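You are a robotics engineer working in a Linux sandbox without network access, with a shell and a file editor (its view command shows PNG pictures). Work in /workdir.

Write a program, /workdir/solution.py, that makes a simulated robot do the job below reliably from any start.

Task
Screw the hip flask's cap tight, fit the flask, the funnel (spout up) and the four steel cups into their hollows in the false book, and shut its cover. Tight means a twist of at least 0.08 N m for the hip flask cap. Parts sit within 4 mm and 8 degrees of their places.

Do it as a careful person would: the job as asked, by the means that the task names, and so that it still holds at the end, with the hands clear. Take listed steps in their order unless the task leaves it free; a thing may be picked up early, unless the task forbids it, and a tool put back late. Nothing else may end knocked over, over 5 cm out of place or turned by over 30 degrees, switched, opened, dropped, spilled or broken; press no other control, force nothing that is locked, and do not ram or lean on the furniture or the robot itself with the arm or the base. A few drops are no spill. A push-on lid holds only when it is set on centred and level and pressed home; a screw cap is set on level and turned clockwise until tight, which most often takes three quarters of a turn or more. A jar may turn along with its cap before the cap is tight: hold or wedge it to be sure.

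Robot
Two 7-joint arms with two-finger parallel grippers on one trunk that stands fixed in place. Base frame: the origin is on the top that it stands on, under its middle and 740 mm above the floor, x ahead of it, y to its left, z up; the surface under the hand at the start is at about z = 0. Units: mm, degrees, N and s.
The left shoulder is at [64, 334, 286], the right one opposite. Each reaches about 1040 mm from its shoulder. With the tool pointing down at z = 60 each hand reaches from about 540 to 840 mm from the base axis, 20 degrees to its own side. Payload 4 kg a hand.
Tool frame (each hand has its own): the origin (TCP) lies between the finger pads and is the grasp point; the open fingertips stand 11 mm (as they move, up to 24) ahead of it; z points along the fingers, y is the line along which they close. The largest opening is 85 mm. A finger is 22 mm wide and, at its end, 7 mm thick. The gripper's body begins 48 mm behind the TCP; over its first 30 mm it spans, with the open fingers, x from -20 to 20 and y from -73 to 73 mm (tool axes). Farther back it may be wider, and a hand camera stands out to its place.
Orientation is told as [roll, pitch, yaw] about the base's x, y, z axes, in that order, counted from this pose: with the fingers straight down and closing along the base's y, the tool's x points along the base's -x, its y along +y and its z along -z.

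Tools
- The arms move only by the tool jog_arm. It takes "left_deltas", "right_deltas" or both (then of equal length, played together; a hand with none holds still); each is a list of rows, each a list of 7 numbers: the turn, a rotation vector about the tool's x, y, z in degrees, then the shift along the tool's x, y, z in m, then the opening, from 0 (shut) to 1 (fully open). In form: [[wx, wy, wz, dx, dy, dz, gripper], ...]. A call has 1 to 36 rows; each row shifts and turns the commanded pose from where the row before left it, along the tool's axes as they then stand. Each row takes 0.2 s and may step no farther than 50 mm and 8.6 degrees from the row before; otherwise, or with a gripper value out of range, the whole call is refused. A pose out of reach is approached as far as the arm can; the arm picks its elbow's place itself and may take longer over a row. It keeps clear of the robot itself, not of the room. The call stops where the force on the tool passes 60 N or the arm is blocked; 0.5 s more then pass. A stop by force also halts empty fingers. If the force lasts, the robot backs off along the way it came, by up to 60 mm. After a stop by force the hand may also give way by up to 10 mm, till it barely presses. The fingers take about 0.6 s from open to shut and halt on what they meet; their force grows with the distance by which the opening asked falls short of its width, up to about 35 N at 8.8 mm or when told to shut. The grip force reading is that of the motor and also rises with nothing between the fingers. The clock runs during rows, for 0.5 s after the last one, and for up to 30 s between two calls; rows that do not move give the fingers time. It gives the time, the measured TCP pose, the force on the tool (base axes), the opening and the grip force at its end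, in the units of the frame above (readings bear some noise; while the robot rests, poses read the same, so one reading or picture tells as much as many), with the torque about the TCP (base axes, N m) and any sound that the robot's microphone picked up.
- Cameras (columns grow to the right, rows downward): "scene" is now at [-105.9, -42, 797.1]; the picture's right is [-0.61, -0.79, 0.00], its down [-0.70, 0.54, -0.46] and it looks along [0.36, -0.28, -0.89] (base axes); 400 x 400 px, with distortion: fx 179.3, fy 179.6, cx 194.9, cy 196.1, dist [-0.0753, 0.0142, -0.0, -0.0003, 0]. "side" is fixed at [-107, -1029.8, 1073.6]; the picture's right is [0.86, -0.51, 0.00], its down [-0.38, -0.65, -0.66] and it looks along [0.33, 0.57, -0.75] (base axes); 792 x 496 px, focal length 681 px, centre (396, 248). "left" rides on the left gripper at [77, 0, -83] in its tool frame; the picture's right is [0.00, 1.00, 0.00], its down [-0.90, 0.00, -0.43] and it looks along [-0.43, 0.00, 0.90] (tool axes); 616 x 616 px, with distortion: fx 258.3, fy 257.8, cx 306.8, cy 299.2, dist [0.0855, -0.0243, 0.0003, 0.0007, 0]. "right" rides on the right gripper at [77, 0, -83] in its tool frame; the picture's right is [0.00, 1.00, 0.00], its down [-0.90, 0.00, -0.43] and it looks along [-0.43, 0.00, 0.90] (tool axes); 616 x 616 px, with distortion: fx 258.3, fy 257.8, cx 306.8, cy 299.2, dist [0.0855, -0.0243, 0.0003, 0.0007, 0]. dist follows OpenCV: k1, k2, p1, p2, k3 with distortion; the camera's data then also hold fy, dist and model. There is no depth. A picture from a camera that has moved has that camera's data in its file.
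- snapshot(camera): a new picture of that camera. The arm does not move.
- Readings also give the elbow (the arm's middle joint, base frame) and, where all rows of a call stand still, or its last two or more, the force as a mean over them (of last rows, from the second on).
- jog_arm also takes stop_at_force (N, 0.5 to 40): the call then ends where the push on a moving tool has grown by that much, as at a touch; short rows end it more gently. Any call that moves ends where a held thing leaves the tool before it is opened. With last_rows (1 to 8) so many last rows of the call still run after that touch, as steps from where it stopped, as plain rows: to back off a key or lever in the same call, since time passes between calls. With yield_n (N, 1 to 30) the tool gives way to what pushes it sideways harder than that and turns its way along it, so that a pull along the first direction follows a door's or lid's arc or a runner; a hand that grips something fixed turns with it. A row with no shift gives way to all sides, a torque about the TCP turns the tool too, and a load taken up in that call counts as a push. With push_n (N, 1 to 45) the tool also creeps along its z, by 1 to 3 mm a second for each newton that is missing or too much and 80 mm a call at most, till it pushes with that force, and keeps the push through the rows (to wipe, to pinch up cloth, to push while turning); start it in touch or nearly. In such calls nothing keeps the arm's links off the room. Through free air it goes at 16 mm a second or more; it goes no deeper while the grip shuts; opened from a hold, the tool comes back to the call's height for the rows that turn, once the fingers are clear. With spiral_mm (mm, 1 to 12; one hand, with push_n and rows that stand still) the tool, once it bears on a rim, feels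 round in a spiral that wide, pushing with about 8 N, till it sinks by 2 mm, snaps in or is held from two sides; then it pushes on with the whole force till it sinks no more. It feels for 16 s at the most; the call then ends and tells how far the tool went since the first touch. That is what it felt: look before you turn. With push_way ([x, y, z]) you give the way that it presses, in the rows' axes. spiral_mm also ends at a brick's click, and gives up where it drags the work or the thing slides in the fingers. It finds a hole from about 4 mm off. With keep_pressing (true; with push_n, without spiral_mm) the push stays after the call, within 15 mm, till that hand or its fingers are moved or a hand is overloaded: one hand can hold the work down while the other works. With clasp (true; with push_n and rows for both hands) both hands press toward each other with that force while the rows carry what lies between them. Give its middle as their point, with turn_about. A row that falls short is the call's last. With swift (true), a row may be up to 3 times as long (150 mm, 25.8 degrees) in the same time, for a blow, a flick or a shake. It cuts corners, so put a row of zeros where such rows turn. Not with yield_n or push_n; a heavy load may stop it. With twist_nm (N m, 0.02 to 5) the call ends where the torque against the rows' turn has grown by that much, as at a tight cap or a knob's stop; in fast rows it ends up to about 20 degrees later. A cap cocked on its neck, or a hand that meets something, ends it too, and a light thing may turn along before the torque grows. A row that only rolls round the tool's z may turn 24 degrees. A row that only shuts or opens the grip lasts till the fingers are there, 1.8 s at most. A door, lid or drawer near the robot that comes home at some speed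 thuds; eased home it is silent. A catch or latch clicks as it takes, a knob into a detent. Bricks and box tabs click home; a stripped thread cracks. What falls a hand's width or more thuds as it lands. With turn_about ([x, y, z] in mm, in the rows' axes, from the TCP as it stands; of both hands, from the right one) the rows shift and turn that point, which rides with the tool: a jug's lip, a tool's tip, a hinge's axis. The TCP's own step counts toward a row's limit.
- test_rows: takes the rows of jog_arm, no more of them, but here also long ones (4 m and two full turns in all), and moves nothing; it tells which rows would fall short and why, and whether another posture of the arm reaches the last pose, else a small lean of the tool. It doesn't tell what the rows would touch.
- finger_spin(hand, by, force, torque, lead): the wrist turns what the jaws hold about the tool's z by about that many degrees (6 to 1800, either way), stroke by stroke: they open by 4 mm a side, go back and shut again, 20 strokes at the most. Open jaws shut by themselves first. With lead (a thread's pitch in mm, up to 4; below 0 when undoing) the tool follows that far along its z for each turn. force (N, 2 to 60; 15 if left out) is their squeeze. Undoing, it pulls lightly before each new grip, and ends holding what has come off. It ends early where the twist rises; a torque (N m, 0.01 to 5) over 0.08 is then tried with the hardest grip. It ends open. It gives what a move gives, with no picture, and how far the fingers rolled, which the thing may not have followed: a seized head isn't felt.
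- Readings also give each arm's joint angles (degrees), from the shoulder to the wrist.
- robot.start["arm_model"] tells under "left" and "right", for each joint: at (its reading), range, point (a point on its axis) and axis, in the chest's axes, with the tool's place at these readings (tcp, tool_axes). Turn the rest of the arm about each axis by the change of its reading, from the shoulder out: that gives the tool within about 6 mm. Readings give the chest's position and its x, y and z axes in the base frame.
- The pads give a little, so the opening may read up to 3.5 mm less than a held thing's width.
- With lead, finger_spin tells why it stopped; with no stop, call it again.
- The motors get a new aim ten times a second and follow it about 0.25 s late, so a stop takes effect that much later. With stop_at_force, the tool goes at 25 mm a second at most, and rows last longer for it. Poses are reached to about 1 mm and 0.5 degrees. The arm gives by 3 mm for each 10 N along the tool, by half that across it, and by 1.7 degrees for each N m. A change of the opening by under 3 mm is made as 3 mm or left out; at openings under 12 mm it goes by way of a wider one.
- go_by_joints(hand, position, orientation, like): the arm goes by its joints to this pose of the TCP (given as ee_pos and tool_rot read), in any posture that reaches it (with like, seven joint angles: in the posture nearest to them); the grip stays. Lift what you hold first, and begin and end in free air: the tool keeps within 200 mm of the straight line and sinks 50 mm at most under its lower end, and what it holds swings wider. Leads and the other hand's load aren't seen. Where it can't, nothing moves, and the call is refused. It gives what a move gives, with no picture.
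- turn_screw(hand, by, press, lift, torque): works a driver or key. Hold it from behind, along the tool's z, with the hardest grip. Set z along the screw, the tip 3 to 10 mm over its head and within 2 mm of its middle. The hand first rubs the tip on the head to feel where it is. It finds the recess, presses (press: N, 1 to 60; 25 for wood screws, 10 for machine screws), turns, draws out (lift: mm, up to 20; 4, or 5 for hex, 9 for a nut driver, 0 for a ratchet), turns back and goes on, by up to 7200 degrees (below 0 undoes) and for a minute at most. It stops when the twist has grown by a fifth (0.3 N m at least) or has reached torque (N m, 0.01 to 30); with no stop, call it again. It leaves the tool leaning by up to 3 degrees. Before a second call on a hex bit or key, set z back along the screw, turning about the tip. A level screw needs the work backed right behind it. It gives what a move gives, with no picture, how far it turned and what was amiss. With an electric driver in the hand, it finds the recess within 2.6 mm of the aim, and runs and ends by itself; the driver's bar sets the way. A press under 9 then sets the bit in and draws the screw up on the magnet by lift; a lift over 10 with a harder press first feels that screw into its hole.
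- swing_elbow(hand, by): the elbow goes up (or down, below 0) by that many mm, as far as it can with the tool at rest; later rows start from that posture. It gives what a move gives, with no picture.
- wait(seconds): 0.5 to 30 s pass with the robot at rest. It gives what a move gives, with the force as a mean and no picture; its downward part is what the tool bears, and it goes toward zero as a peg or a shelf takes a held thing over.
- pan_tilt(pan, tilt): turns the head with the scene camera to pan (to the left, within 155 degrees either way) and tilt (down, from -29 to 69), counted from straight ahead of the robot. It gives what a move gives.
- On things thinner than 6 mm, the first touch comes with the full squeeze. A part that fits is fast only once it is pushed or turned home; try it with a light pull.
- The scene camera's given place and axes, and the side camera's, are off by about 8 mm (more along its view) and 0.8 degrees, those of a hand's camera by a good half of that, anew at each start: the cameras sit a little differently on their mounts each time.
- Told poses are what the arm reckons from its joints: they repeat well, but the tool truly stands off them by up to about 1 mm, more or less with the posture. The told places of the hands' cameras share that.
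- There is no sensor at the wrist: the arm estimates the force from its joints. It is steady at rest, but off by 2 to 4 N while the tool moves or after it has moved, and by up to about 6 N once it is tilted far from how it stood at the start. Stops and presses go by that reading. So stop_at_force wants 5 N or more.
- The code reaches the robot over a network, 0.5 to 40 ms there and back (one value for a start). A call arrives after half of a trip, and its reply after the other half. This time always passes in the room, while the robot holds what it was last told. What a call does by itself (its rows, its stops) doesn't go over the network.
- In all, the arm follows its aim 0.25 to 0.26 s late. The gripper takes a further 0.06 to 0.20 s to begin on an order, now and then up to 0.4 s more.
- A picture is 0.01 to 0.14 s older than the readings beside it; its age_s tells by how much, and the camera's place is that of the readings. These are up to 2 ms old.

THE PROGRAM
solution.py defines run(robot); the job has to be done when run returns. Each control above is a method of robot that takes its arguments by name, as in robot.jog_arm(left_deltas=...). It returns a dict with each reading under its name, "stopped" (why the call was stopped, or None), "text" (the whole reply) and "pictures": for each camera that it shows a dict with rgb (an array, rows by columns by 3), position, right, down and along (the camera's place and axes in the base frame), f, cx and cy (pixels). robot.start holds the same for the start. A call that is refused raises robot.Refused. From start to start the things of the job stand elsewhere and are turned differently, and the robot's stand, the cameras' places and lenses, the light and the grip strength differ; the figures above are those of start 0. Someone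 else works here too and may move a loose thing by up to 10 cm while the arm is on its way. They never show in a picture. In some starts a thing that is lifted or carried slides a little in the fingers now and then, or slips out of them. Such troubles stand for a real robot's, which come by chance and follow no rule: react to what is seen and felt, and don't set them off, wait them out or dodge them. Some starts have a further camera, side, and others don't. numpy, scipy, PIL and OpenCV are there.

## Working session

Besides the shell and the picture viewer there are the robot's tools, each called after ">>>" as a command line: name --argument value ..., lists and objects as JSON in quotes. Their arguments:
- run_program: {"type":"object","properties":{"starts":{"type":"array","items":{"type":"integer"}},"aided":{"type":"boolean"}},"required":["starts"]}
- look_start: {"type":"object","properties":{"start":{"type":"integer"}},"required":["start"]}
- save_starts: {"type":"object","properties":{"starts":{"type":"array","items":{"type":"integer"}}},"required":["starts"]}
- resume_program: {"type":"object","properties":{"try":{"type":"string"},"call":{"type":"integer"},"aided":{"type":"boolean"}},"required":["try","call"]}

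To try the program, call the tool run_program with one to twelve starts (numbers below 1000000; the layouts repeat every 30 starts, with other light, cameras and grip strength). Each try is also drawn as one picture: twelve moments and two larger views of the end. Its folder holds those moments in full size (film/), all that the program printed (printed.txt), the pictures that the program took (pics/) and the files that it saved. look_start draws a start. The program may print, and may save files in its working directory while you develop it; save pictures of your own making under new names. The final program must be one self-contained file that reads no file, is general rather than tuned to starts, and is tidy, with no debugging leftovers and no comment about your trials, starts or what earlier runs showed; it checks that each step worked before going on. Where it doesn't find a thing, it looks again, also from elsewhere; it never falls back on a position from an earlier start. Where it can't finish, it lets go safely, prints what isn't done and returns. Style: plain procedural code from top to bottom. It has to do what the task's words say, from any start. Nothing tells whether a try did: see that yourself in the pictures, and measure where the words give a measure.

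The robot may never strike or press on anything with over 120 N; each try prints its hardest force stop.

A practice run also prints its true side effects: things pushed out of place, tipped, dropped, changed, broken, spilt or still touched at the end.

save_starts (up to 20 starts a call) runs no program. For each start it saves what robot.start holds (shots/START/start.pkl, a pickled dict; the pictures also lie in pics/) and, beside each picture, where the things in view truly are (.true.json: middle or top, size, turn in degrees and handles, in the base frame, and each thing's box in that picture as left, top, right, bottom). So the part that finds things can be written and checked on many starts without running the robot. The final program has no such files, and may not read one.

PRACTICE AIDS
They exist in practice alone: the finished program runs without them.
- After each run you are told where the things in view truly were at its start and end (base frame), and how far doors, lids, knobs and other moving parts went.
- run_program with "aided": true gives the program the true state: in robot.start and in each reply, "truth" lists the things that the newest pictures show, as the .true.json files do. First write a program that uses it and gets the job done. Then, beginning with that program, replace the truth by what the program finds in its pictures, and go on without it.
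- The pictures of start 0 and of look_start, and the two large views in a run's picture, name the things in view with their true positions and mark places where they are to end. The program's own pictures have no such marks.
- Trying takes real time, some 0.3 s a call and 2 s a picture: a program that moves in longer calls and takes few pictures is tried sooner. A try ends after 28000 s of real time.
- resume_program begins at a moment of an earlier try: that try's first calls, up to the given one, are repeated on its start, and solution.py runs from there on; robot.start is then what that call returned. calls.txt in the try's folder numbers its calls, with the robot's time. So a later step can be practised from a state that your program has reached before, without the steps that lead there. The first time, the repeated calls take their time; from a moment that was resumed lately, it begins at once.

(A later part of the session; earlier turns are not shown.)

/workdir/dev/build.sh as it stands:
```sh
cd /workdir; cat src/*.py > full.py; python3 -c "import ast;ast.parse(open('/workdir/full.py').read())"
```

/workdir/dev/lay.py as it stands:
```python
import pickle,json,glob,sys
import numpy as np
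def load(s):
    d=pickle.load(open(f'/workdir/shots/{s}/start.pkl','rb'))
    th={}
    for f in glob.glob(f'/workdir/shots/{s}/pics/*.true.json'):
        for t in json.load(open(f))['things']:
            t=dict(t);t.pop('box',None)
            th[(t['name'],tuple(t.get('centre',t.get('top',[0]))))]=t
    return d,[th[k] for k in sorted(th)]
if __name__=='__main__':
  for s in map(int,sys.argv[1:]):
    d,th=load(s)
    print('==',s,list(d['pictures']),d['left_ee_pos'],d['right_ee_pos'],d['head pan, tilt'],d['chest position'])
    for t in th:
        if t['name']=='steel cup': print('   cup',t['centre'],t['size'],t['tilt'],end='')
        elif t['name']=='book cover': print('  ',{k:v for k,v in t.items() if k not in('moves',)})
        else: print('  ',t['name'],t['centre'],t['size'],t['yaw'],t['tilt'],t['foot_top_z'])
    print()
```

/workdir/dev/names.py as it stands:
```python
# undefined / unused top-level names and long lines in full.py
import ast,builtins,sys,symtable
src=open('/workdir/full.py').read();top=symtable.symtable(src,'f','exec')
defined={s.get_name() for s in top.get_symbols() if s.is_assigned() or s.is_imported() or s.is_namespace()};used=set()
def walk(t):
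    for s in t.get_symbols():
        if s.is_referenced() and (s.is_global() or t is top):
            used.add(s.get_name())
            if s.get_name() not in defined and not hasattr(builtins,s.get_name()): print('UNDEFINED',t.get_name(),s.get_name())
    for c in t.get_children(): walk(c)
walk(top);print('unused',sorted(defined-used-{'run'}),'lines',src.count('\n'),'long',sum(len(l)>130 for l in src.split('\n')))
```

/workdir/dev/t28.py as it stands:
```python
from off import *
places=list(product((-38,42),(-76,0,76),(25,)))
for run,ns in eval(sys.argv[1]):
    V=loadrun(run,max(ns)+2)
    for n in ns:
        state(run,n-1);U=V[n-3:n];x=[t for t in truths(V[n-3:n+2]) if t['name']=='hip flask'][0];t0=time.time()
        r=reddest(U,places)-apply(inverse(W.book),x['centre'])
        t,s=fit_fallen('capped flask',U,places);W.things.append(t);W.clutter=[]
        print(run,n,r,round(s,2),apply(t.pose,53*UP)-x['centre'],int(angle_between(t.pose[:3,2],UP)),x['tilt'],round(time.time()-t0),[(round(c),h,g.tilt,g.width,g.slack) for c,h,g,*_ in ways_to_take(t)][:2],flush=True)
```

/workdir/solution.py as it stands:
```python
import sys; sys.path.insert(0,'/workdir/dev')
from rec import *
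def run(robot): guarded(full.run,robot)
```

```bash
cd /workdir; sh dev/build.sh; cd dev; python3 names.py; (timeout 550 python3 t28.py "[('040_start153',(41,)),('040_start159',(35,))]" > /tmp/a.txt 2>&1 &  timeout 550 python3 t28.py "[('040_start162',(37,)),('040_start155',(35,72))]" > /tmp/b.txt 2>&1; wait); cat /tmp/a.txt /tmp/b.txt; cat off.py
```

```text
unused [] lines 2478 long 0
040_start153 41 [-1.5 -3.5 -7. ] 0.61 [ 0.3 -0.8  0.2] 89 90 106 [(3, 'right', 84, 58, 14), (3, 'right', 78, 58, 14)]
040_start159 35 [-7.7  1.2  1. ] 0.64 [0.4 0.2 0.1] 89 90 86 [(4, 'right', 90, 58, 14), (4, 'right', 84, 58, 14)]
040_start162 37 [-11.4  -6.5  -3. ] 0.71 [-0.   0.6  0.5] 66 66 93 [(10, 'right', 60, 58, 14), (10, 'right', 45, 58, 14)]
040_start155 35 [-3.4  1.8 -3. ] 0.39 [-1.5 -0.4  4.3] 84 80 99 []
040_start155 72 [ -3.5 -10.3  -3. ] 0.28 [-20.4  -1.2  14.6] 39 80 88 [(6, 'right', 45, 58, 14), (7, 'right', -45, 58, 14)]
import sys,pickle,time,glob; sys.path.insert(0,'/workdir')
import full
from full import *
from lay import load
np.set_printoptions(precision=1,suppress=True,linewidth=170)
def init(r):
    W.reading=r;W.mount={h:np.eye(4) for h in OTHER}
    W.shoulder={'left':np.array([60,330,285.8]),'right':np.array([60,-330,285.8])};W.head=np.array([-150,-20,800.])
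    W.aim={h:tool_pose(h) for h in OTHER};W.opening={h:85. for h in OTHER};W.held={h:None for h in OTHER}
    W.things=[];W.walls=[];W.clutter=[];W.cover=150.;W.book=None
def tile(ims,cols,name):
    H=max(i.shape[0] for i in ims);Wd=max(i.shape[1] for i in ims)
    ims=[np.pad(i,((0,H-i.shape[0]),(0,Wd-i.shape[1]),(0,0))) for i in ims]
    while len(ims)%cols: ims.append(ims[0]*0)
    cv2.imwrite(f'/workdir/v/{name}.png',np.vstack([np.hstack(ims[i:i+cols]) for i in range(0,len(ims),cols)]))
def yaw_of(T): return np.degrees(np.arctan2(T[1,0],T[0,0]))
def loadrun(path,upto=None):
    if not path.startswith('/'): path=glob.glob(f'/workdir/runs/{path}')[0]
    P,S=pickle.load(open(path+'/pics.pkl','rb'));init(P[0]['reading']);W.__dict__.update(S);V=[]
    mount=W.mount
    for d in P[:upto]:
        d['rgb']=cv2.imdecode(d['rgb'],1);W.reading=d['reading'];W.cover=d['cover'];W.book=d['book'];W.things=d['things'] if isinstance(d['things'],list) else [];W.mount=d.get('mount',mount)
        v=make_view(d['cam'],d);v.truth=d['truth'];v.tag=d['tag'];v.reading=d['reading'];v.d=d;v.book=d['book'];V.append(v)
    W.views=V;W.book=S['book'] if upto is None else W.book;return V
def small(v,n=300): return cv2.resize(v.rgb[...,::-1],(n,n),interpolation=cv2.INTER_AREA)
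KIND={'hip flask':'flask','hip flask cap':'cap','small steel funnel':'funnel','steel cup':'cup'}
def truths(V):
    D={}
    for v in V:
        for t in v.truth or []:
            if t['name'] in KIND: D[(t['name'],round(t['centre'][0]/10),round(t['centre'][1]/10))]=t
    return list(D.values())
def crop(v,kind,pose,n=200,half=None,draw=True):
    c=apply(pose,MIDDLE[kind]*UP);p=project(v,c);half=half or (70 if 'flask' in kind else 35)
    r=half*v.focal[0]/max(apply(inverse(camera(v)),c)[2],50);s=n/2/r
    M=np.array([[s,0,n/2-s*p[0]],[0,s,n/2-s*p[1]]]);im=cv2.warpAffine(v.rgb[...,::-1].copy(),M,(n,n),flags=cv2.INTER_CUBIC)
    if draw:
        pts=apply(pose,outline(kind,apply(inverse(pose),eye(v)))[0]);ok=in_sight(v,pts,v.screens)
        for q,o in zip(project(v,pts)@M[:,:2].T+M[:,2],ok): cv2.circle(im,np.clip(q*16,-9999,99999).round().astype(int).tolist(),16,(0,255,0) if o else (0,0,255),-1,cv2.LINE_AA,4)
    return im
def recal(V):
    h=V[0].name;U=[v for v in V if v.name==h and fit_book([v],W.book,(4,3))[1]>120];W.book=fit_book(U,W.book,(4,3,2,2),h)[0]
def state(run,idx):
    d=pickle.load(open(f'/workdir/runs/{run}/pics.pkl','rb'))[0][idx]
    full.begin(Record(start=d['reading']));vars(W).update(d['state']);W.things=[changed(t) for t in d['things']]
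    W.held={h:(W.things[d['held'][h][0]] if d['held'][h] else None) for h in OTHER}
def calls(run): return pickle.load(open(f'/workdir/runs/{run}/calls.pkl','rb'))
```

```bash
cd /workdir; cp full.py solution.py; cp full.py dev/full_041.py
```

```text
(no output)
```

>>> run_program --starts '[163,164,165,166,167,168,169,170,171,172,173,174]' --aided false

```text
start 163: the program ran to its end; ended at 553 s after 324 calls; force stops 0; side effects: none; picture: runs/041_start163/film.png
truly, at the start (base frame, mm): false book middle [402.0, -346.0, 24.0], turned -136.0 degrees; hip flask middle [525.0, -493.0, 53.0], turned -19.0 degrees; small steel funnel middle [320.0, -638.0, 19.0], turned 92.0 degrees; steel cup middle [260.0, -515.0, 18.0], turned -74.0 degrees; steel cup middle [375.0, -532.0, 18.0], turned -71.0 degrees; steel cup middle [225.0, -412.0, 18.0], turned 61.0 degrees; steel cup middle [8.0, -211.0, 18.0], turned -160.0 degrees; hip flask cap middle [460.0, -726.0, 8.0], turned -176.0 degrees; book cover middle [522.0, -228.0, 94.0], turned to 150.0 degrees (shut 0.0, open 150.0)
truly, at the end (base frame, mm): false book middle [401.0, -347.0, 24.0], turned -135.0 degrees; hip flask middle [397.0, -302.0, 23.0], turned 45.0 degrees; small steel funnel middle [476.0, -379.0, 25.0], turned 168.0 degrees; steel cup middle [349.0, -360.0, 24.0], turned -44.0 degrees; steel cup middle [387.0, -399.0, 24.0], turned -71.0 degrees; steel cup middle [312.0, -322.0, 24.0], turned 33.0 degrees; steel cup middle [425.0, -436.0, 24.0], turned -127.0 degrees; hip flask cap middle [432.0, -337.0, 29.0], turned 25.0 degrees
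truly, parts that move: book cover turns from 0 (shut) to 150 (open) degrees: 150 at the start, -0 to 150 on the way, -0 at the end
The job is done.

start 164: the program ran to its end; ended at 722 s after 448 calls; force stops 0; side effects: none; picture: runs/041_start164/film.png
truly, at the start (base frame, mm): false book middle [262.0, 65.0, 24.0], turned -42.0 degrees; hip flask middle [398.0, 174.0, 53.0], turned 18.0 degrees; small steel funnel middle [520.0, 264.0, 19.0], turned -41.0 degrees; steel cup middle [450.0, 288.0, 18.0], turned 46.0 degrees; steel cup middle [376.0, 274.0, 18.0], turned 26.0 degrees; steel cup middle [84.0, -57.0, 18.0], turned -54.0 degrees; hip flask cap middle [587.0, 324.0, 8.0], turned -101.0 degrees
truly, at the end (base frame, mm): false book middle [264.0, 63.0, 24.0], turned -41.0 degrees; hip flask middle [217.0, 55.0, 16.0], turned -41.0 degrees; small steel funnel middle [291.0, 139.0, 25.0], turned -22.0 degrees; steel cup middle [317.0, 52.0, 24.0], turned -10.0 degrees; steel cup middle [281.0, 11.0, 24.0], turned 60.0 degrees; steel cup middle [245.0, -28.0, 24.0], turned 59.0 degrees; hip flask cap middle [251.0, 93.0, 16.0], turned 139.0 degrees
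truly, parts that move: book cover turns from 0 (shut) to 150 (open) degrees: 150 at the start, -0 to 150 on the way, -0 at the end
At 400 s: the capped flask has slid in the fingers.
At 419 s: the capped flask is not where it was.
The job is done.

start 165: the program ran to its end; ended at 953 s after 547 calls; force stops 0; side effects: none; picture: runs/041_start165/film.png
truly, at the start (base frame, mm): false book middle [303.0, -87.0, 24.0], turned 146.0 degrees; hip flask middle [38.0, -245.0, 53.0], turned 164.0 degrees; small steel funnel middle [162.0, -564.0, 19.0], turned 175.0 degrees; steel cup middle [119.0, -466.0, 18.0], turned -125.0 degrees; steel cup middle [11.0, -492.0, 18.0], turned 102.0 degrees; steel cup middle [-19.0, -95.0, 18.0], turned 13.0 degrees; steel cup middle [105.0, -105.0, 18.0], turned -45.0 degrees; hip flask cap middle [-15.0, -198.0, 8.0], turned -146.0 degrees; book cover middle [442.0, -182.0, 94.0], turned to 150.0 degrees (shut 0.0, open 150.0)
truly, at the end (base frame, mm): false book middle [301.0, -86.0, 24.0], turned 145.0 degrees; hip flask middle [346.0, -73.0, 16.0], turned 145.0 degrees; small steel funnel middle [282.0, -165.0, 25.0], turned -114.0 degrees; steel cup middle [309.0, 7.0, 24.0], turned -135.0 degrees; steel cup middle [249.0, -82.0, 24.0], turned -158.0 degrees; steel cup middle [217.0, -126.0, 24.0], turned -36.0 degrees; steel cup middle [280.0, -38.0, 24.0], turned -96.0 degrees; hip flask cap middle [317.0, -114.0, 16.0], turned -35.0 degrees
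truly, parts that move: book cover turns from 0 (shut) to 150 (open) degrees: 150 at the start, -0 to 150 on the way, -0 at the end
At 426 s: the capped flask has slipped out of the fingers.
At 605 s: the cup has slipped out of the fingers.
At 800 s: the cup has slipped out of the fingers.
The job is done.

start 166: the program ran to its end; ended at 677 s after 422 calls; force stops 0; side effects: none; picture: runs/041_start166/film.png
truly, at the start (base frame, mm): false book middle [366.0, -401.0, 24.0], turned 32.0 degrees; hip flask middle [584.0, -520.0, 53.0], turned 32.0 degrees; steel cup middle [500.0, -564.0, 18.0], turned 92.0 degrees; steel cup middle [244.0, -130.0, 18.0], turned -85.0 degrees; steel cup middle [5.0, -246.0, 18.0], turned 10.0 degrees; hip flask cap middle [500.0, -643.0, 8.0], turned -143.0 degrees; book cover middle [224.0, -490.0, 94.0], turned to 150.0 degrees (shut 0.0, open 150.0)
truly, at the end (base frame, mm): false book middle [366.0, -400.0, 24.0], turned 32.0 degrees; hip flask middle [361.0, -447.0, 16.0], turned 33.0 degrees; steel cup middle [420.0, -400.0, 24.0], turned 35.0 degrees; steel cup middle [448.0, -444.0, 24.0], turned -154.0 degrees; steel cup middle [361.0, -308.0, 24.0], turned 13.0 degrees; hip flask cap middle [334.0, -405.0, 16.0], turned 33.0 degrees
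truly, parts that move: book cover turns from 0 (shut) to 150 (open) degrees: 150 at the start, -0 to 150 on the way, -0 at the end
At 531 s: the cup did not come to lie between the fingers.
The job is done.

start 167: the program ran to its end; ended at 612 s after 360 calls; force stops 0; side effects: none; picture: runs/041_start167/film.png
truly, at the start (base frame, mm): false book middle [375.0, -274.0, 24.0], turned -129.0 degrees; hip flask middle [334.0, -447.0, 53.0], turned 161.0 degrees; small steel funnel middle [224.0, -342.0, 19.0], turned -67.0 degrees; steel cup middle [361.0, -597.0, 18.0], turned 89.0 degrees; steel cup middle [411.0, -677.0, 18.0], turned 41.0 degrees; steel cup middle [207.0, -472.0, 18.0], turned -172.0 degrees; steel cup middle [144.0, -146.0, 18.0], turned 22.0 degrees; hip flask cap middle [433.0, -566.0, 8.0], turned 108.0 degrees; book cover middle [481.0, -145.0, 94.0], turned to 150.0 degrees (shut 0.0, open 150.0)
truly, at the end (base frame, mm): false book middle [372.0, -279.0, 24.0], turned -130.0 degrees; hip flask middle [363.0, -232.0, 16.0], turned -129.0 degrees; small steel funnel middle [450.0, -303.0, 25.0], turned 32.0 degrees; steel cup middle [364.0, -330.0, 24.0], turned 65.0 degrees; steel cup middle [322.0, -297.0, 24.0], turned 31.0 degrees; steel cup middle [281.0, -262.0, 24.0], turned -165.0 degrees; steel cup middle [405.0, -366.0, 24.0], turned -72.0 degrees; hip flask cap middle [402.0, -263.0, 16.0], turned -129.0 degrees
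truly, parts that move: book cover turns from 0 (shut) to 150 (open) degrees: 150 at the start, -0 to 150 on the way, -0 at the end
At 160 s: there is no place where both hands reach the flask.
At 169 s: there is no place where both hands reach the flask.
At 346 s: the capped flask has slipped out of the fingers.
The job is done.

start 168: the program ran to its end; ended at 592 s after 364 calls; force stops 0; side effects: none; picture: runs/041_start168/film.png
truly, at the start (base frame, mm): false book middle [343.0, -354.0, 24.0], turned -52.0 degrees; hip flask middle [533.0, -412.0, 53.0], turned -84.0 degrees; small steel funnel middle [331.0, -594.0, 19.0], turned -75.0 degrees; steel cup middle [490.0, -598.0, 18.0], turned 74.0 degrees; steel cup middle [413.0, -657.0, 18.0], turned 23.0 degrees; steel cup middle [-37.0, -229.0, 18.0], turned -139.0 degrees; steel cup middle [101.0, -143.0, 18.0], turned -49.0 degrees; hip flask cap middle [182.0, -496.0, 8.0], turned -131.0 degrees; book cover middle [239.0, -223.0, 94.0], turned to 150.0 degrees (shut 0.0, open 150.0)
truly, at the end (base frame, mm): false book middle [344.0, -356.0, 24.0], turned -52.0 degrees; hip flask middle [297.0, -355.0, 16.0], turned 128.0 degrees; small steel funnel middle [386.0, -285.0, 25.0], turned -37.0 degrees; steel cup middle [395.0, -376.0, 24.0], turned 152.0 degrees; steel cup middle [352.0, -409.0, 24.0], turned 60.0 degrees; steel cup middle [307.0, -442.0, 24.0], turned 154.0 degrees; steel cup middle [436.0, -342.0, 24.0], turned -85.0 degrees; hip flask cap middle [337.0, -324.0, 16.0], turned -52.0 degrees
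truly, parts that move: book cover turns from 0 (shut) to 150 (open) degrees: 150 at the start, -0 to 150 on the way, -0 at the end
At 325 s: the capped flask has slipped out of the fingers.
The job is done.

start 169: the program ran to its end; ended at 667 s after 409 calls; force stops 0; side effects: none; picture: runs/041_start169/film.png
truly, at the start (base frame, mm): false book middle [381.0, -234.0, 24.0], turned 173.0 degrees; hip flask middle [152.0, -365.0, 53.0], turned 83.0 degrees; small steel funnel middle [226.0, -414.0, 19.0], turned 13.0 degrees; steel cup middle [298.0, -449.0, 18.0], turned -3.0 degrees; steel cup middle [479.0, -560.0, 18.0], turned 36.0 degrees; steel cup middle [-12.0, -267.0, 18.0], turned -29.0 degrees; steel cup middle [163.0, -98.0, 18.0], turned -147.0 degrees; hip flask cap middle [346.0, -658.0, 8.0], turned 80.0 degrees; book cover middle [548.0, -253.0, 94.0], turned to 150.0 degrees (shut 0.0, open 150.0)
truly, at the end (base frame, mm): false book middle [379.0, -234.0, 24.0], turned 174.0 degrees; hip flask middle [413.0, -201.0, 16.0], turned 174.0 degrees; small steel funnel middle [401.0, -313.0, 25.0], turned 24.0 degrees; steel cup middle [342.0, -149.0, 24.0], turned 105.0 degrees; steel cup middle [331.0, -257.0, 24.0], turned 30.0 degrees; steel cup middle [326.0, -311.0, 24.0], turned -126.0 degrees; steel cup middle [337.0, -203.0, 24.0], turned 178.0 degrees; hip flask cap middle [408.0, -252.0, 16.0], turned -6.0 degrees
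truly, parts that move: book cover turns from 0 (shut) to 150 (open) degrees: 150 at the start, -0 to 150 on the way, -0 at the end
At 202 s: the cap has slid in the fingers.
At 484 s: the cup did not come to lie between the fingers.
The job is done.

start 170: the program ran to its end; ended at 485 s after 300 calls; force stops 0; side effects: none; picture: runs/041_start170/film.png
truly, at the start (base frame, mm): false book middle [360.0, -342.0, 24.0], turned -136.0 degrees; hip flask middle [427.0, -517.0, 53.0], turned -119.0 degrees; small steel funnel middle [219.0, -532.0, 19.0], turned 97.0 degrees; steel cup middle [423.0, -645.0, 18.0], turned -67.0 degrees; steel cup middle [491.0, -621.0, 18.0], turned -168.0 degrees; steel cup middle [151.0, -451.0, 18.0], turned 168.0 degrees; steel cup middle [151.0, -299.0, 18.0], turned 7.0 degrees; hip flask cap middle [412.0, -713.0, 8.0], turned 74.0 degrees; book cover middle [480.0, -225.0, 94.0], turned to 150.0 degrees (shut 0.0, open 150.0)
truly, at the end (base frame, mm): false book middle [359.0, -342.0, 24.0], turned -136.0 degrees; hip flask middle [355.0, -295.0, 16.0], turned 44.0 degrees; small steel funnel middle [433.0, -376.0, 25.0], turned 66.0 degrees; steel cup middle [306.0, -355.0, 24.0], turned -98.0 degrees; steel cup middle [345.0, -394.0, 24.0], turned -124.0 degrees; steel cup middle [269.0, -315.0, 24.0], turned -148.0 degrees; steel cup middle [382.0, -432.0, 24.0], turned 51.0 degrees; hip flask cap middle [390.0, -331.0, 16.0], turned -136.0 degrees
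truly, parts that move: book cover turns from 0 (shut) to 150 (open) degrees: 150 at the start, -0 to 150 on the way, -0 at the end
The job is done.

start 171: the program ran to its end; ended at 977 s after 589 calls; force stops 0; side effects: none; picture: runs/041_start171/film.png
truly, at the start (base frame, mm): false book middle [273.0, -211.0, 24.0], turned -75.0 degrees; hip flask middle [518.0, -330.0, 53.0], turned 42.0 degrees; small steel funnel middle [379.0, -483.0, 19.0], turned -79.0 degrees; steel cup middle [486.0, -615.0, 18.0], turned 136.0 degrees; steel cup middle [290.0, -607.0, 18.0], turned -53.0 degrees; steel cup middle [273.0, -476.0, 18.0], turned 93.0 degrees; hip flask cap middle [513.0, -502.0, 8.0], turned 13.0 degrees; book cover middle [229.0, -49.0, 94.0], turned to 150.0 degrees (shut 0.0, open 150.0)
truly, at the end (base frame, mm): false book middle [272.0, -211.0, 24.0], turned -75.0 degrees; hip flask middle [229.0, -192.0, 16.0], turned -75.0 degrees; small steel funnel middle [338.0, -162.0, 25.0], turned -4.0 degrees; steel cup middle [311.0, -248.0, 24.0], turned 166.0 degrees; steel cup middle [260.0, -263.0, 24.0], turned -142.0 degrees; steel cup middle [206.0, -277.0, 24.0], turned 49.0 degrees; steel cup middle [363.0, -234.0, 24.0], turned 142.0 degrees; hip flask cap middle [278.0, -178.0, 16.0], turned 105.0 degrees; book cover middle [272.0, -211.0, 49.0], turned to -0.0 degrees (shut 0.0, open 150.0)
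truly, parts that move: book cover turns from 0 (shut) to 150 (open) degrees: 150 at the start, -0 to 150 on the way, -0 at the end
At 292 s: the capped flask has slipped out of the fingers.
At 421 s: the cup has slid in the fingers.
At 453 s: the cup has slipped out of the fingers.
At 863 s: the cup has slid in the fingers.
The job is done.

start 172: the program ran to its end; ended at 546 s after 339 calls; force stops 0; side effects: none; picture: runs/041_start172/film.png
truly, at the start (base frame, mm): false book middle [427.0, -380.0, 24.0], turned -150.0 degrees; hip flask middle [225.0, -531.0, 53.0], turned 125.0 degrees; small steel funnel middle [470.0, -685.0, 19.0], turned 125.0 degrees; steel cup middle [315.0, -582.0, 18.0], turned -158.0 degrees; steel cup middle [548.0, -565.0, 18.0], turned 147.0 degrees; steel cup middle [-27.0, -157.0, 18.0], turned -153.0 degrees; steel cup middle [158.0, -342.0, 18.0], turned -39.0 degrees; hip flask cap middle [311.0, -474.0, 8.0], turned 100.0 degrees; book cover middle [572.0, -295.0, 94.0], turned to 150.0 degrees (shut 0.0, open 150.0)
truly, at the end (base frame, mm): false book middle [424.0, -382.0, 24.0], turned -149.0 degrees; hip flask middle [430.0, -336.0, 16.0], turned -149.0 degrees; small steel funnel middle [490.0, -432.0, 25.0], turned 126.0 degrees; steel cup middle [372.0, -383.0, 24.0], turned -127.0 degrees; steel cup middle [400.0, -429.0, 24.0], turned 118.0 degrees; steel cup middle [344.0, -337.0, 24.0], turned -1.0 degrees; steel cup middle [427.0, -475.0, 24.0], turned 37.0 degrees; hip flask cap middle [457.0, -379.0, 16.0], turned -149.0 degrees
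truly, parts that move: book cover turns from 0 (shut) to 150 (open) degrees: 150 at the start, -0 to 150 on the way, -0 at the end
The job is done.

start 173: the program ran to its end; ended at 608 s after 361 calls; force stops 0; side effects: none; picture: runs/041_start173/film.png
truly, at the start (base frame, mm): false book middle [371.0, -274.0, 24.0], turned 49.0 degrees; hip flask middle [526.0, -571.0, 53.0], turned -37.0 degrees; small steel funnel middle [318.0, -606.0, 19.0], turned -110.0 degrees; steel cup middle [482.0, -465.0, 18.0], turned -126.0 degrees; steel cup middle [558.0, -681.0, 18.0], turned -117.0 degrees; steel cup middle [165.0, -266.0, 18.0], turned 114.0 degrees; steel cup middle [197.0, -128.0, 18.0], turned 158.0 degrees; hip flask cap middle [548.0, -528.0, 8.0], turned -102.0 degrees; book cover middle [260.0, -400.0, 94.0], turned to 150.0 degrees (shut 0.0, open 150.0)
truly, at the end (base frame, mm): false book middle [372.0, -273.0, 24.0], turned 49.0 degrees; hip flask middle [380.0, -320.0, 16.0], turned -131.0 degrees; small steel funnel middle [296.0, -245.0, 25.0], turned -135.0 degrees; steel cup middle [423.0, -257.0, 24.0], turned -47.0 degrees; steel cup middle [383.0, -221.0, 24.0], turned 7.0 degrees; steel cup middle [463.0, -293.0, 24.0], turned 133.0 degrees; steel cup middle [342.0, -186.0, 24.0], turned 84.0 degrees; hip flask cap middle [342.0, -287.0, 16.0], turned 49.0 degrees
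truly, parts that move: book cover turns from 0 (shut) to 150 (open) degrees: 150 at the start, -0 to 150 on the way, -0 at the end
At 372 s: the funnel did not come to lie between the fingers.
The job is done.

start 174: the program ran to its end; ended at 670 s after 404 calls; force stops 0; side effects: none; picture: runs/041_start174/film.png
truly, at the start (base frame, mm): false book middle [332.0, -419.0, 24.0], turned -60.0 degrees; hip flask middle [433.0, -642.0, 53.0], turned -147.0 degrees; small steel funnel middle [473.0, -467.0, 19.0], turned 174.0 degrees; steel cup middle [575.0, -689.0, 18.0], turned -64.0 degrees; steel cup middle [462.0, -737.0, 18.0], turned 13.0 degrees; steel cup middle [255.0, -201.0, 18.0], turned 105.0 degrees; steel cup middle [136.0, -274.0, 18.0], turned -119.0 degrees; hip flask cap middle [585.0, -599.0, 8.0], turned -171.0 degrees; book cover middle [248.0, -273.0, 94.0], turned to 150.0 degrees (shut 0.0, open 150.0)
truly, at the end (base frame, mm): false book middle [333.0, -422.0, 24.0], turned -60.0 degrees; hip flask middle [286.0, -415.0, 16.0], turned -59.0 degrees; small steel funnel middle [384.0, -358.0, 25.0], turned 160.0 degrees; steel cup middle [333.0, -476.0, 24.0], turned 41.0 degrees; steel cup middle [380.0, -448.0, 24.0], turned 119.0 degrees; steel cup middle [426.0, -420.0, 24.0], turned 109.0 degrees; steel cup middle [286.0, -501.0, 24.0], turned -146.0 degrees; hip flask cap middle [330.0, -389.0, 16.0], turned -59.0 degrees
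truly, parts that move: book cover turns from 0 (shut) to 150 (open) degrees: 150 at the start, -0 to 150 on the way, -0 at the end
At 310 s: the capped flask has slipped out of the fingers.
The job is done.
```

View /workdir/runs/041_start163/film.png

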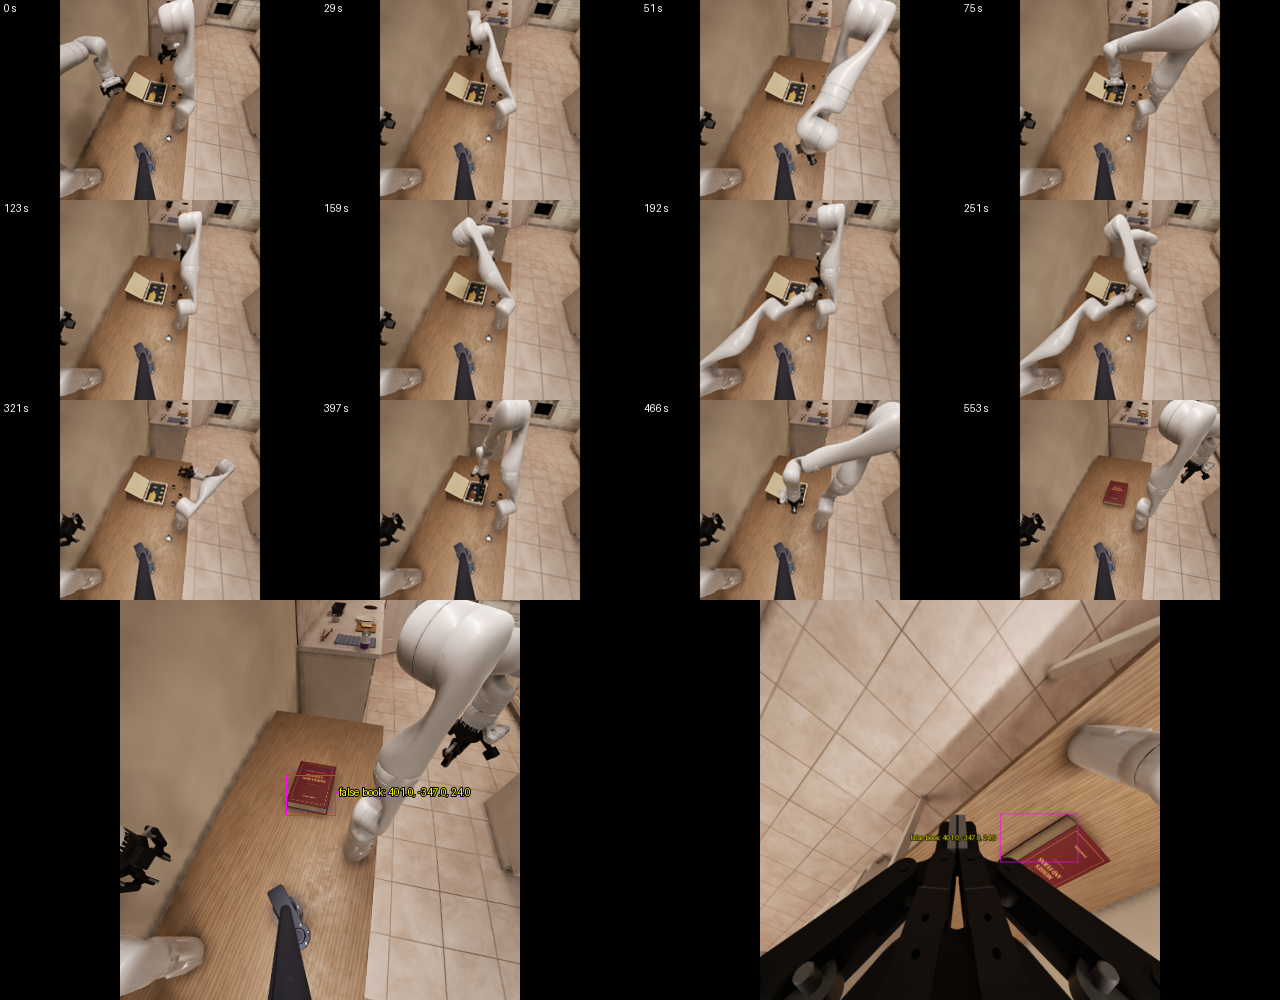

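```bash
cd /workdir; ls runs/041_start163 runs/041_start163/pics | head -150; cut -c1-150 runs/041_start163/calls.txt | sed -n 95,175p
```

```text
runs/041_start163:
calls.txt
film
film.png
pics
printed.txt
solution.py

runs/041_start163/pics:
000_left.json
000_left.png
000_right.json
000_right.png
000_scene.json
000_scene.png
000_side.json
000_side.png
007_right.json
007_right.png
011_right.json
011_right.png
015_right.json
015_right.png
020_right.json
020_right.png
024_right.json
024_right.png
027_right.json
027_right.png
038_right.json
038_right.png
042_right.json
042_right.png
053_right.json
053_right.png
057_right.json
057_right.png
060_right.json
060_right.png
064_right.json
064_right.png
068_right.json
068_right.png
073_right.json
073_right.png
078_right.json
078_right.png
085_right.json
085_right.png
088_right.json
088_right.png
090_right.json
090_right.png
098_right.json
098_right.png
100_right.json
100_right.png
105_right.json
105_right.png
143_right.json
143_right.png
154_right.json
154_right.png
156_right.json
156_right.png
162_right.json
162_right.png
169_right.json
169_right.png
179_right.json
179_right.png
183_right.json
183_right.png
185_right.json
185_right.png
197_right.json
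197_right.png
204_right.json
204_right.png
207_right.json
207_right.png
209_right.json
209_right.png
220_right.json
220_right.png
226_right.json
226_right.png
229_right.json
229_right.png
231_right.json
231_right.png
242_right.json
242_right.png
251_right.json
251_right.png
254_right.json
254_right.png
256_right.json
256_right.png
268_right.json
268_right.png
274_right.json
274_right.png
277_right.json
277_right.png
279_right.json
279_right.png
291_right.json
291_right.png
300_right.json
300_right.png
309_right.json
309_right.png
311_right.json
311_right.png
321_right.json
321_right.png
325_right.json
325_right.png
331_right.json
331_right.png
334_right.json
334_right.png
337_right.json
337_right.png
343_right.json
343_right.png
354_right.json
354_right.png
95 184.3 s go_by_joints
96 186.4 s go_by_joints
97 188.5 s go_by_joints
98 191.9 s jog_arm
99 192.8 s jog_arm
100 194.1 s jog_arm
101 199.2 s jog_arm
102 200.6 s jog_arm
103 208.3 s jog_arm
104 209.2 s jog_arm
105 210.7 s jog_arm
106 218.4 s jog_arm
107 219.3 s jog_arm
108 234.8 s finger_spin
109 251.2 s finger_spin
110 271.2 s finger_spin
111 272.1 s jog_arm
112 273.2 s jog_arm
113 274.3 s jog_arm
114 275.4 s jog_arm
115 276.7 s jog_arm
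116 276.7 s snapshot
117 278.1 s test_rows
118 280.3 s go_by_joints
119 282.4 s go_by_joints
120 285.4 s go_by_joints
121 288.4 s go_by_joints
122 291.0 s go_by_joints
123 292.2 s test_rows
124 293.9 s jog_arm
125 295.8 s swing_elbow
126 295.8 s snapshot
127 298.3 s jog_arm
128 298.3 s snapshot
129 300.9 s jog_arm
130 302.2 s jog_arm
131 303.3 s jog_arm
132 304.6 s jog_arm
133 304.6 s snapshot
134 306.4 s jog_arm
135 306.4 s test_rows
136 310.9 s jog_arm
137 312.6 s swing_elbow
138 316.9 s jog_arm
139 318.4 s swing_elbow
140 318.4 s snapshot
141 318.4 s test_rows
142 319.5 s jog_arm
143 321.4 s jog_arm
144 322.4 s jog_arm
145 323.2 s jog_arm
146 324.1 s jog_arm
147 325.2 s jog_arm
148 327.0 s jog_arm
149 327.0 s snapshot
150 327.2 s test_rows
151 331.1 s jog_arm
152 334.8 s jog_arm
153 334.8 s snapshot
154 337.7 s jog_arm
155 337.7 s snapshot
156 339.6 s jog_arm
157 340.5 s jog_arm
158 341.4 s jog_arm
159 343.2 s jog_arm
160 344.3 s jog_arm
161 345.4 s jog_arm
162 346.7 s jog_arm
163 348.3 s jog_arm
164 348.4 s test_rows
165 351.8 s jog_arm
166 351.8 s snapshot
167 352.0 s test_rows
168 353.1 s jog_arm
169 355.0 s jog_arm
170 356.1 s jog_arm
171 357.8 s jog_arm
172 357.8 s snapshot
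173 357.9 s test_rows
174 361.8 s jog_arm
175 361.8 s snapshot
```

```bash
cd /workdir; python3 -c "
import cv2,numpy as np
ims=[cv2.resize(cv2.imread(f'runs/041_start163/pics/{n}_right.png'),(460,460),interpolation=cv2.INTER_AREA) for n in (179,183,185,209,321,325,331,334,337)]
cv2.imwrite('v/a.png',np.vstack([np.hstack(ims[i:i+3]) for i in (0,3,6)]))"; ls runs/041_start163/pics | tail -22 | tr '\n' ' '; cat runs/041_start163/pics/185_right.json; tail -50 runs/041_start163/calls.txt | tr '\n' ';'; cat dev/rec.py
```

```text
291_right.json 291_right.png 300_right.json 300_right.png 309_right.json 309_right.png 311_right.json 311_right.png 321_right.json 321_right.png 325_right.json 325_right.png 331_right.json 331_right.png 334_right.json 334_right.png 337_right.json 337_right.png 343_right.json 343_right.png 354_right.json 354_right.png {"position": [456.7, -355.4, 123.2], "right": [-0.7143, -0.6999, 0.0026], "down": [-0.5986, 0.6129, 0.5158], "along": [-0.3626, 0.3668, -0.8567], "f": 258.3, "cx": 306.8, "cy": 299.2, "fy": 257.8, "dist": [0.0855, -0.0243, 0.0003, 0.0007, 0], "model": "radial", "age_s": 0.023}275 475.7 s jog_arm;276 476.6 s jog_arm;277 477.5 s jog_arm;278 479.2 s jog_arm;279 480.7 s jog_arm;280 481.8 s jog_arm;281 483.1 s jog_arm;282 483.2 s test_rows;283 486.3 s jog_arm;284 486.4 s snapshot;285 486.5 s test_rows;286 490.4 s jog_arm;287 490.4 s snapshot;288 490.5 s test_rows;289 492.6 s go_by_joints;290 495.0 s go_by_joints;291 497.3 s go_by_joints;292 499.4 s go_by_joints;293 499.4 s snapshot;294 500.0 s test_rows;295 503.9 s jog_arm;296 503.9 s snapshot;297 504.0 s test_rows;298 507.9 s jog_arm;299 507.9 s snapshot;300 508.1 s test_rows;301 512.0 s jog_arm;302 515.7 s jog_arm;303 517.7 s swing_elbow;304 517.7 s snapshot;305 519.0 s jog_arm;306 519.0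 s test_rows;307 522.7 s jog_arm;308 522.7 s test_rows;309 524.4 s jog_arm;310 531.9 s jog_arm;311 534.6 s jog_arm;312 535.7 s jog_arm;313 535.8 s test_rows;314 538.1 s jog_arm;315 538.1 s snapshot;316 539.5 s jog_arm;317 539.5 s test_rows;318 542.0 s jog_arm;319 545.4 s jog_arm;320 546.6 s jog_arm;321 546.7 s test_rows;322 549.3 s go_by_joints;323 551.2 s go_by_joints;324 552.9 s go_by_joints;# dev wrapper: records every picture with readings, truth and program state
import resource,copy,sys,pickle,time,traceback; sys.path.insert(0,'/workdir')
import full
from full import *
np.set_printoptions(precision=1,suppress=True,linewidth=170)
CALLS=[];NC=[0];PICS=[];TRUTH={}
def yaw_of(T): return np.degrees(np.arctan2(T[1,0],T[0,0]))
class Spy:
    def __init__(s,r): s.r=r;s.start=r.start;s.Refused=r.Refused
    def __getattr__(s,n):
        def f(**k):
            NC[0]+=1
            try: o=getattr(s.r,n)(**k)
            except s.Refused as e: print('   REFUSED',n,e);raise
            if n=='test_rows' and 'fall short' in o['text']: log('TEST',len(list(k.values())[0]),o['text'][-200:].replace('\n',' '))
            if n in('go_by_joints','swing_elbow'): log(n,k['hand'],'->',o['time'])
            if 'left_elbow' in o:
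                CALLS.append((NC[0],n,{a:b for a,b in o.items() if a not in('pictures','text','arm_model')},{h:W.held[h] and W.held[h].kind for h in OTHER}));slides(o)
            if n=='snapshot':
                d=dict(o['pictures'][k['camera']]);d['rgb']=cv2.imencode('.png',np.asarray(d['rgb']))[1]
                d.update(cam=k['camera'],truth=o.get('truth'),reading={a:b for a,b in W.reading.items() if a not in('pictures','truth','arm_model')},
                  book=W.book,cover=W.cover,tag=[f.name for f in traceback.extract_stack()[-6:-2]],things=[Record(**{**vars(t),'views':[]}) for t in W.things],held={h:[i for i,t in enumerate(W.things) if t is W.held[h]] for h in OTHER},mount=dict(W.mount),grips=copy.deepcopy(W.grip),call=NC[0],
                  state=copy.deepcopy({a:b for a,b in vars(W).items() if a not in('robot','reading','things','held','book_views','truth')}))
                PICS.append(d);W.truth=o.get('truth')
            return o
        return f
def save():
    pickle.dump(CALLS,open('calls.pkl','wb'))
    pickle.dump((PICS,{k:getattr(W,k) for k in('mount','table','table_x','table_y','grain','walls','book') if hasattr(W,k)}),open('pics.pkl','wb'))
def guarded(main,robot):
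    t=time.time()
    try: main(Spy(robot))
    except Exception: print(traceback.format_exc()[-900:])
    save();print('real',round(time.time()-t),'sim',W.reading['time'],'MB',resource.getrusage(0).ru_maxrss//1024)
KIND={'hip flask':'flask','hip flask cap':'cap','small steel funnel':'funnel','steel cup':'cup'}
def true_thing(t):
    k=KIND[t['name']];half={'flask':53,'cap':7.5,'funnel':19,'cup':18.5}[k]
    T=turn('z',t['yaw'])@turn('x',t['tilt']);T=frame(t['centre'])@T@shift(z=-half)
    return new_thing(k,T)
def all_truth():
    D={}
    for p in PICS:
        for t in p['truth'] or []:
            if t['name'] in KIND: D[(t['name'],round(t['centre'][0]/10),round(t['centre'][1]/10))]=t
    return [true_thing(t) for t in D.values()]

def err(t):
    T=[x for x in (getattr(W,'truth',None) or []) if KIND.get(x['name'])==t.kind.split()[-1]]
    if not T: return ''
    c=apply(t.pose,UP*{'flask':53,'cap':7.5,'funnel':19,'cup':18.5}[t.kind.split()[-1]]);x=min(T,key=lambda x:length(c-x['centre']))
    return f"err{c-x['centre']} tilt {angle_between(t.pose[:3,2],UP):.0f}/{x['tilt']}"
def extra(r): return {k:str(v).replace('stopped in row','row').replace('the force on the tool changed by as much as was asked','FORCE').split('; the commanded')[0] for k,v in r.items() if not k.startswith(('left_','right_','chest','head','text','truth','pictures','time','stopped in','arm_model','hardest','stops so')) and 'allow a turn' not in k and v}
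def show(h,tag='',*a):
    r=W.reading;print(tag,r['time'],r[h+'_ee_pos'],'F',r[h+'_wrist_force'],'Tz',r[h+'_wrist_torque'][2],'w',r[h+'_width'],extra(r) or '',*a)
LOG=[]
PEAK=[0]
def log(*a):
    m=resource.getrusage(0).ru_maxrss//1024
    if m>PEAK[0]+60: PEAK[0]=m;a+=('MB',m)
    LOG.append(' '.join(map(str,(W.reading['time'],)+a)));open('log.txt','a').write(LOG[-1]+'\n')
SCORES=[]
def hook(name,after):
    f=getattr(full,name)
    def g(*a,**k):
        t=time.time()
        try: r=f(*a,**k)
        except Trouble as e: log(name,'TROUBLE',e,np.round(SCORES[-2:],2).tolist());raise
        m=after(r,*a,**k)
        if m is not None: log(name,m,f'({time.time()-t:.0f}s)' if time.time()-t>2 else '')
        return r
    setattr(full,name,g);globals()[name]=g
hook('refine',lambda r,*a,**k:SCORES.append(r[1]))
hook('check_resting',lambda r,h,t:f"{t.kind} {np.round(SCORES[-2:],2).tolist()} {err(t)}")
hook('check_held',lambda r,h:f"{SCORES[-1]:.2f} w{W.reading[h+'_width']} {step_between(W.held[h].grip,W.grip[h].pose)[[0,1,2,4]]} {err(W.held[h])} pic{len(PICS)-1}")
hook('plan_carry',lambda r,t,*a,**k:'NONE' if np.isinf(r.cost) else f"{t.kind} {np.int32(t.pose[:3,3])} {r.hand} tilt {r.grip.tilt} w{r.grip.width} cost {r.cost:.0f} cover {r.cover:.0f} final {r.final} to {np.int32(r.target[:3,3])}")
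hook('identify',lambda r,p,v,c:f"{np.int32(p[:2])} {r[0].kind} {angle_between(r[0].pose[:3,2],UP):.0f} {r[1]:.2f} n{len(r[0].views)}" if r[0] and r[1]>.36 else None)
hook('note_grip',lambda r,h,t,g,p:REL.clear() or log('take',h,t.kind,'tilt',g.tilt,'w',W.reading[h+'_width']))
#{W.reading[h+'_width']} f{W.reading[h+'_finger_force']}")
hook('take_reading',lambda r,h,rep:f"{h} {rep[h+'_ee_pos']} {extra(rep)}" if extra(rep) else None)
hook('find_things',lambda r,*a:f"missing {missing()} pics {len(PICS)}")
hook('fit_fallen',lambda r,k,v,s:f"{k} {r[1]:.2f} {np.int32(apply(inverse(W.book),middle_of(r[0])))} {err(r[0])} pics {len(PICS)}")
hook('swing_cover',lambda r,e:f"{r} {e}")
hook('refit_camera',lambda r,h:f"{h} {step_between(np.eye(4),W.mount[h])}")
hook('meeting',lambda r,*a:f"{np.int32(r[0][:3,3])} tilt {r[1].tilt} w{r[1].width}")
hook('detour',lambda r,a,b,m:f"{'NOWAY' if r is None else len(r)} {a} {b}")

hook('cover_angle',lambda r,v:f"{r[0]} {r[1]:.2f}")
hook('press_cover',lambda r,h,f:f"{r:.1f}")
hook('sits_in_hollow',lambda r,t,v,l:f"{t.kind} {SCORES[-1]:.2f} {r}")
hook('borne_out',lambda r,t,v:f"{t.kind} {r} {err(t)}")
hook('back_off',lambda r:'')
hook('tighten_cap',lambda r:str([(t['centre'][2],t['yaw']) for t in W.truth or [] if 'flask' in t['name']]))
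hook('set_cap_on',lambda r,h,f,c:f"z{c.pose[2,3]:.1f} "+str([(t['centre'][2],t['yaw']) for t in W.truth or [] if 'flask' in t['name']]))
hook('fit_held',lambda r,*a:SCORES.append(r[1]))
def checkpoint(name):
    pickle.dump({k:v for k,v in vars(W).items() if k!='robot'},open(f'/workdir/dev/ck_{name}.pkl','wb'));print('CHECKPOINT',name,NC[0])
def restore(name,robot):
    vars(W).update(pickle.load(open(f'/workdir/dev/ck_{name}.pkl','rb')));W.robot=robot
hook('start_cap',lambda r:f"{np.round(SCORES[-2:],2).tolist()}")
hook('set_down',lambda r,h,t,b:f"{h} {np.int32(t[:3,3])}")

REL={}
def slides(o):
    for h in OTHER:
        t=W.held[h]
        if t is None or o[h+'_finger_force']<8: REL.pop(h,None);continue
        T=frame(o[h+'_ee_pos'],Rotation.from_euler('xyz',o[h+'_tool_rot'],degrees=True).as_matrix())@hand_down()
        X=[x for x in o.get('truth') or [] if KIND.get(x['name'])==t.kind.split()[-1]]
        if not X: continue
        x=min(X,key=lambda x:length(T[:3,3]-x['centre']));r=np.r_[apply(inverse(T),x['centre']),x['tilt']-angle_between((T@inverse(t.first_grip))[:3,2],UP)]
        if h in REL and (length(r[:3]-REL[h][:3])>2.5 or abs(r[3]-REL[h][3])>4): log('SLIDE',t.kind,r-REL[h],'down',-T[2,:3],'w',o[h+'_width'])
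        REL[h]=r
def revive(run,idx,robot):
    d=pickle.load(open(f'/workdir/runs/{run}/pics.pkl','rb'))[0][idx]
    full.begin(Record(start=d['reading']));vars(W).update(d['state']);W.robot=robot;W.things=d['things']
    W.held={h:(W.things[d['held'][h][0]] if d['held'][h] else None) for h in OTHER}
hook('drag_clear',lambda r,t:f"{t.kind} {np.int32(apply(inverse(W.book),middle_of(t)))}")
```

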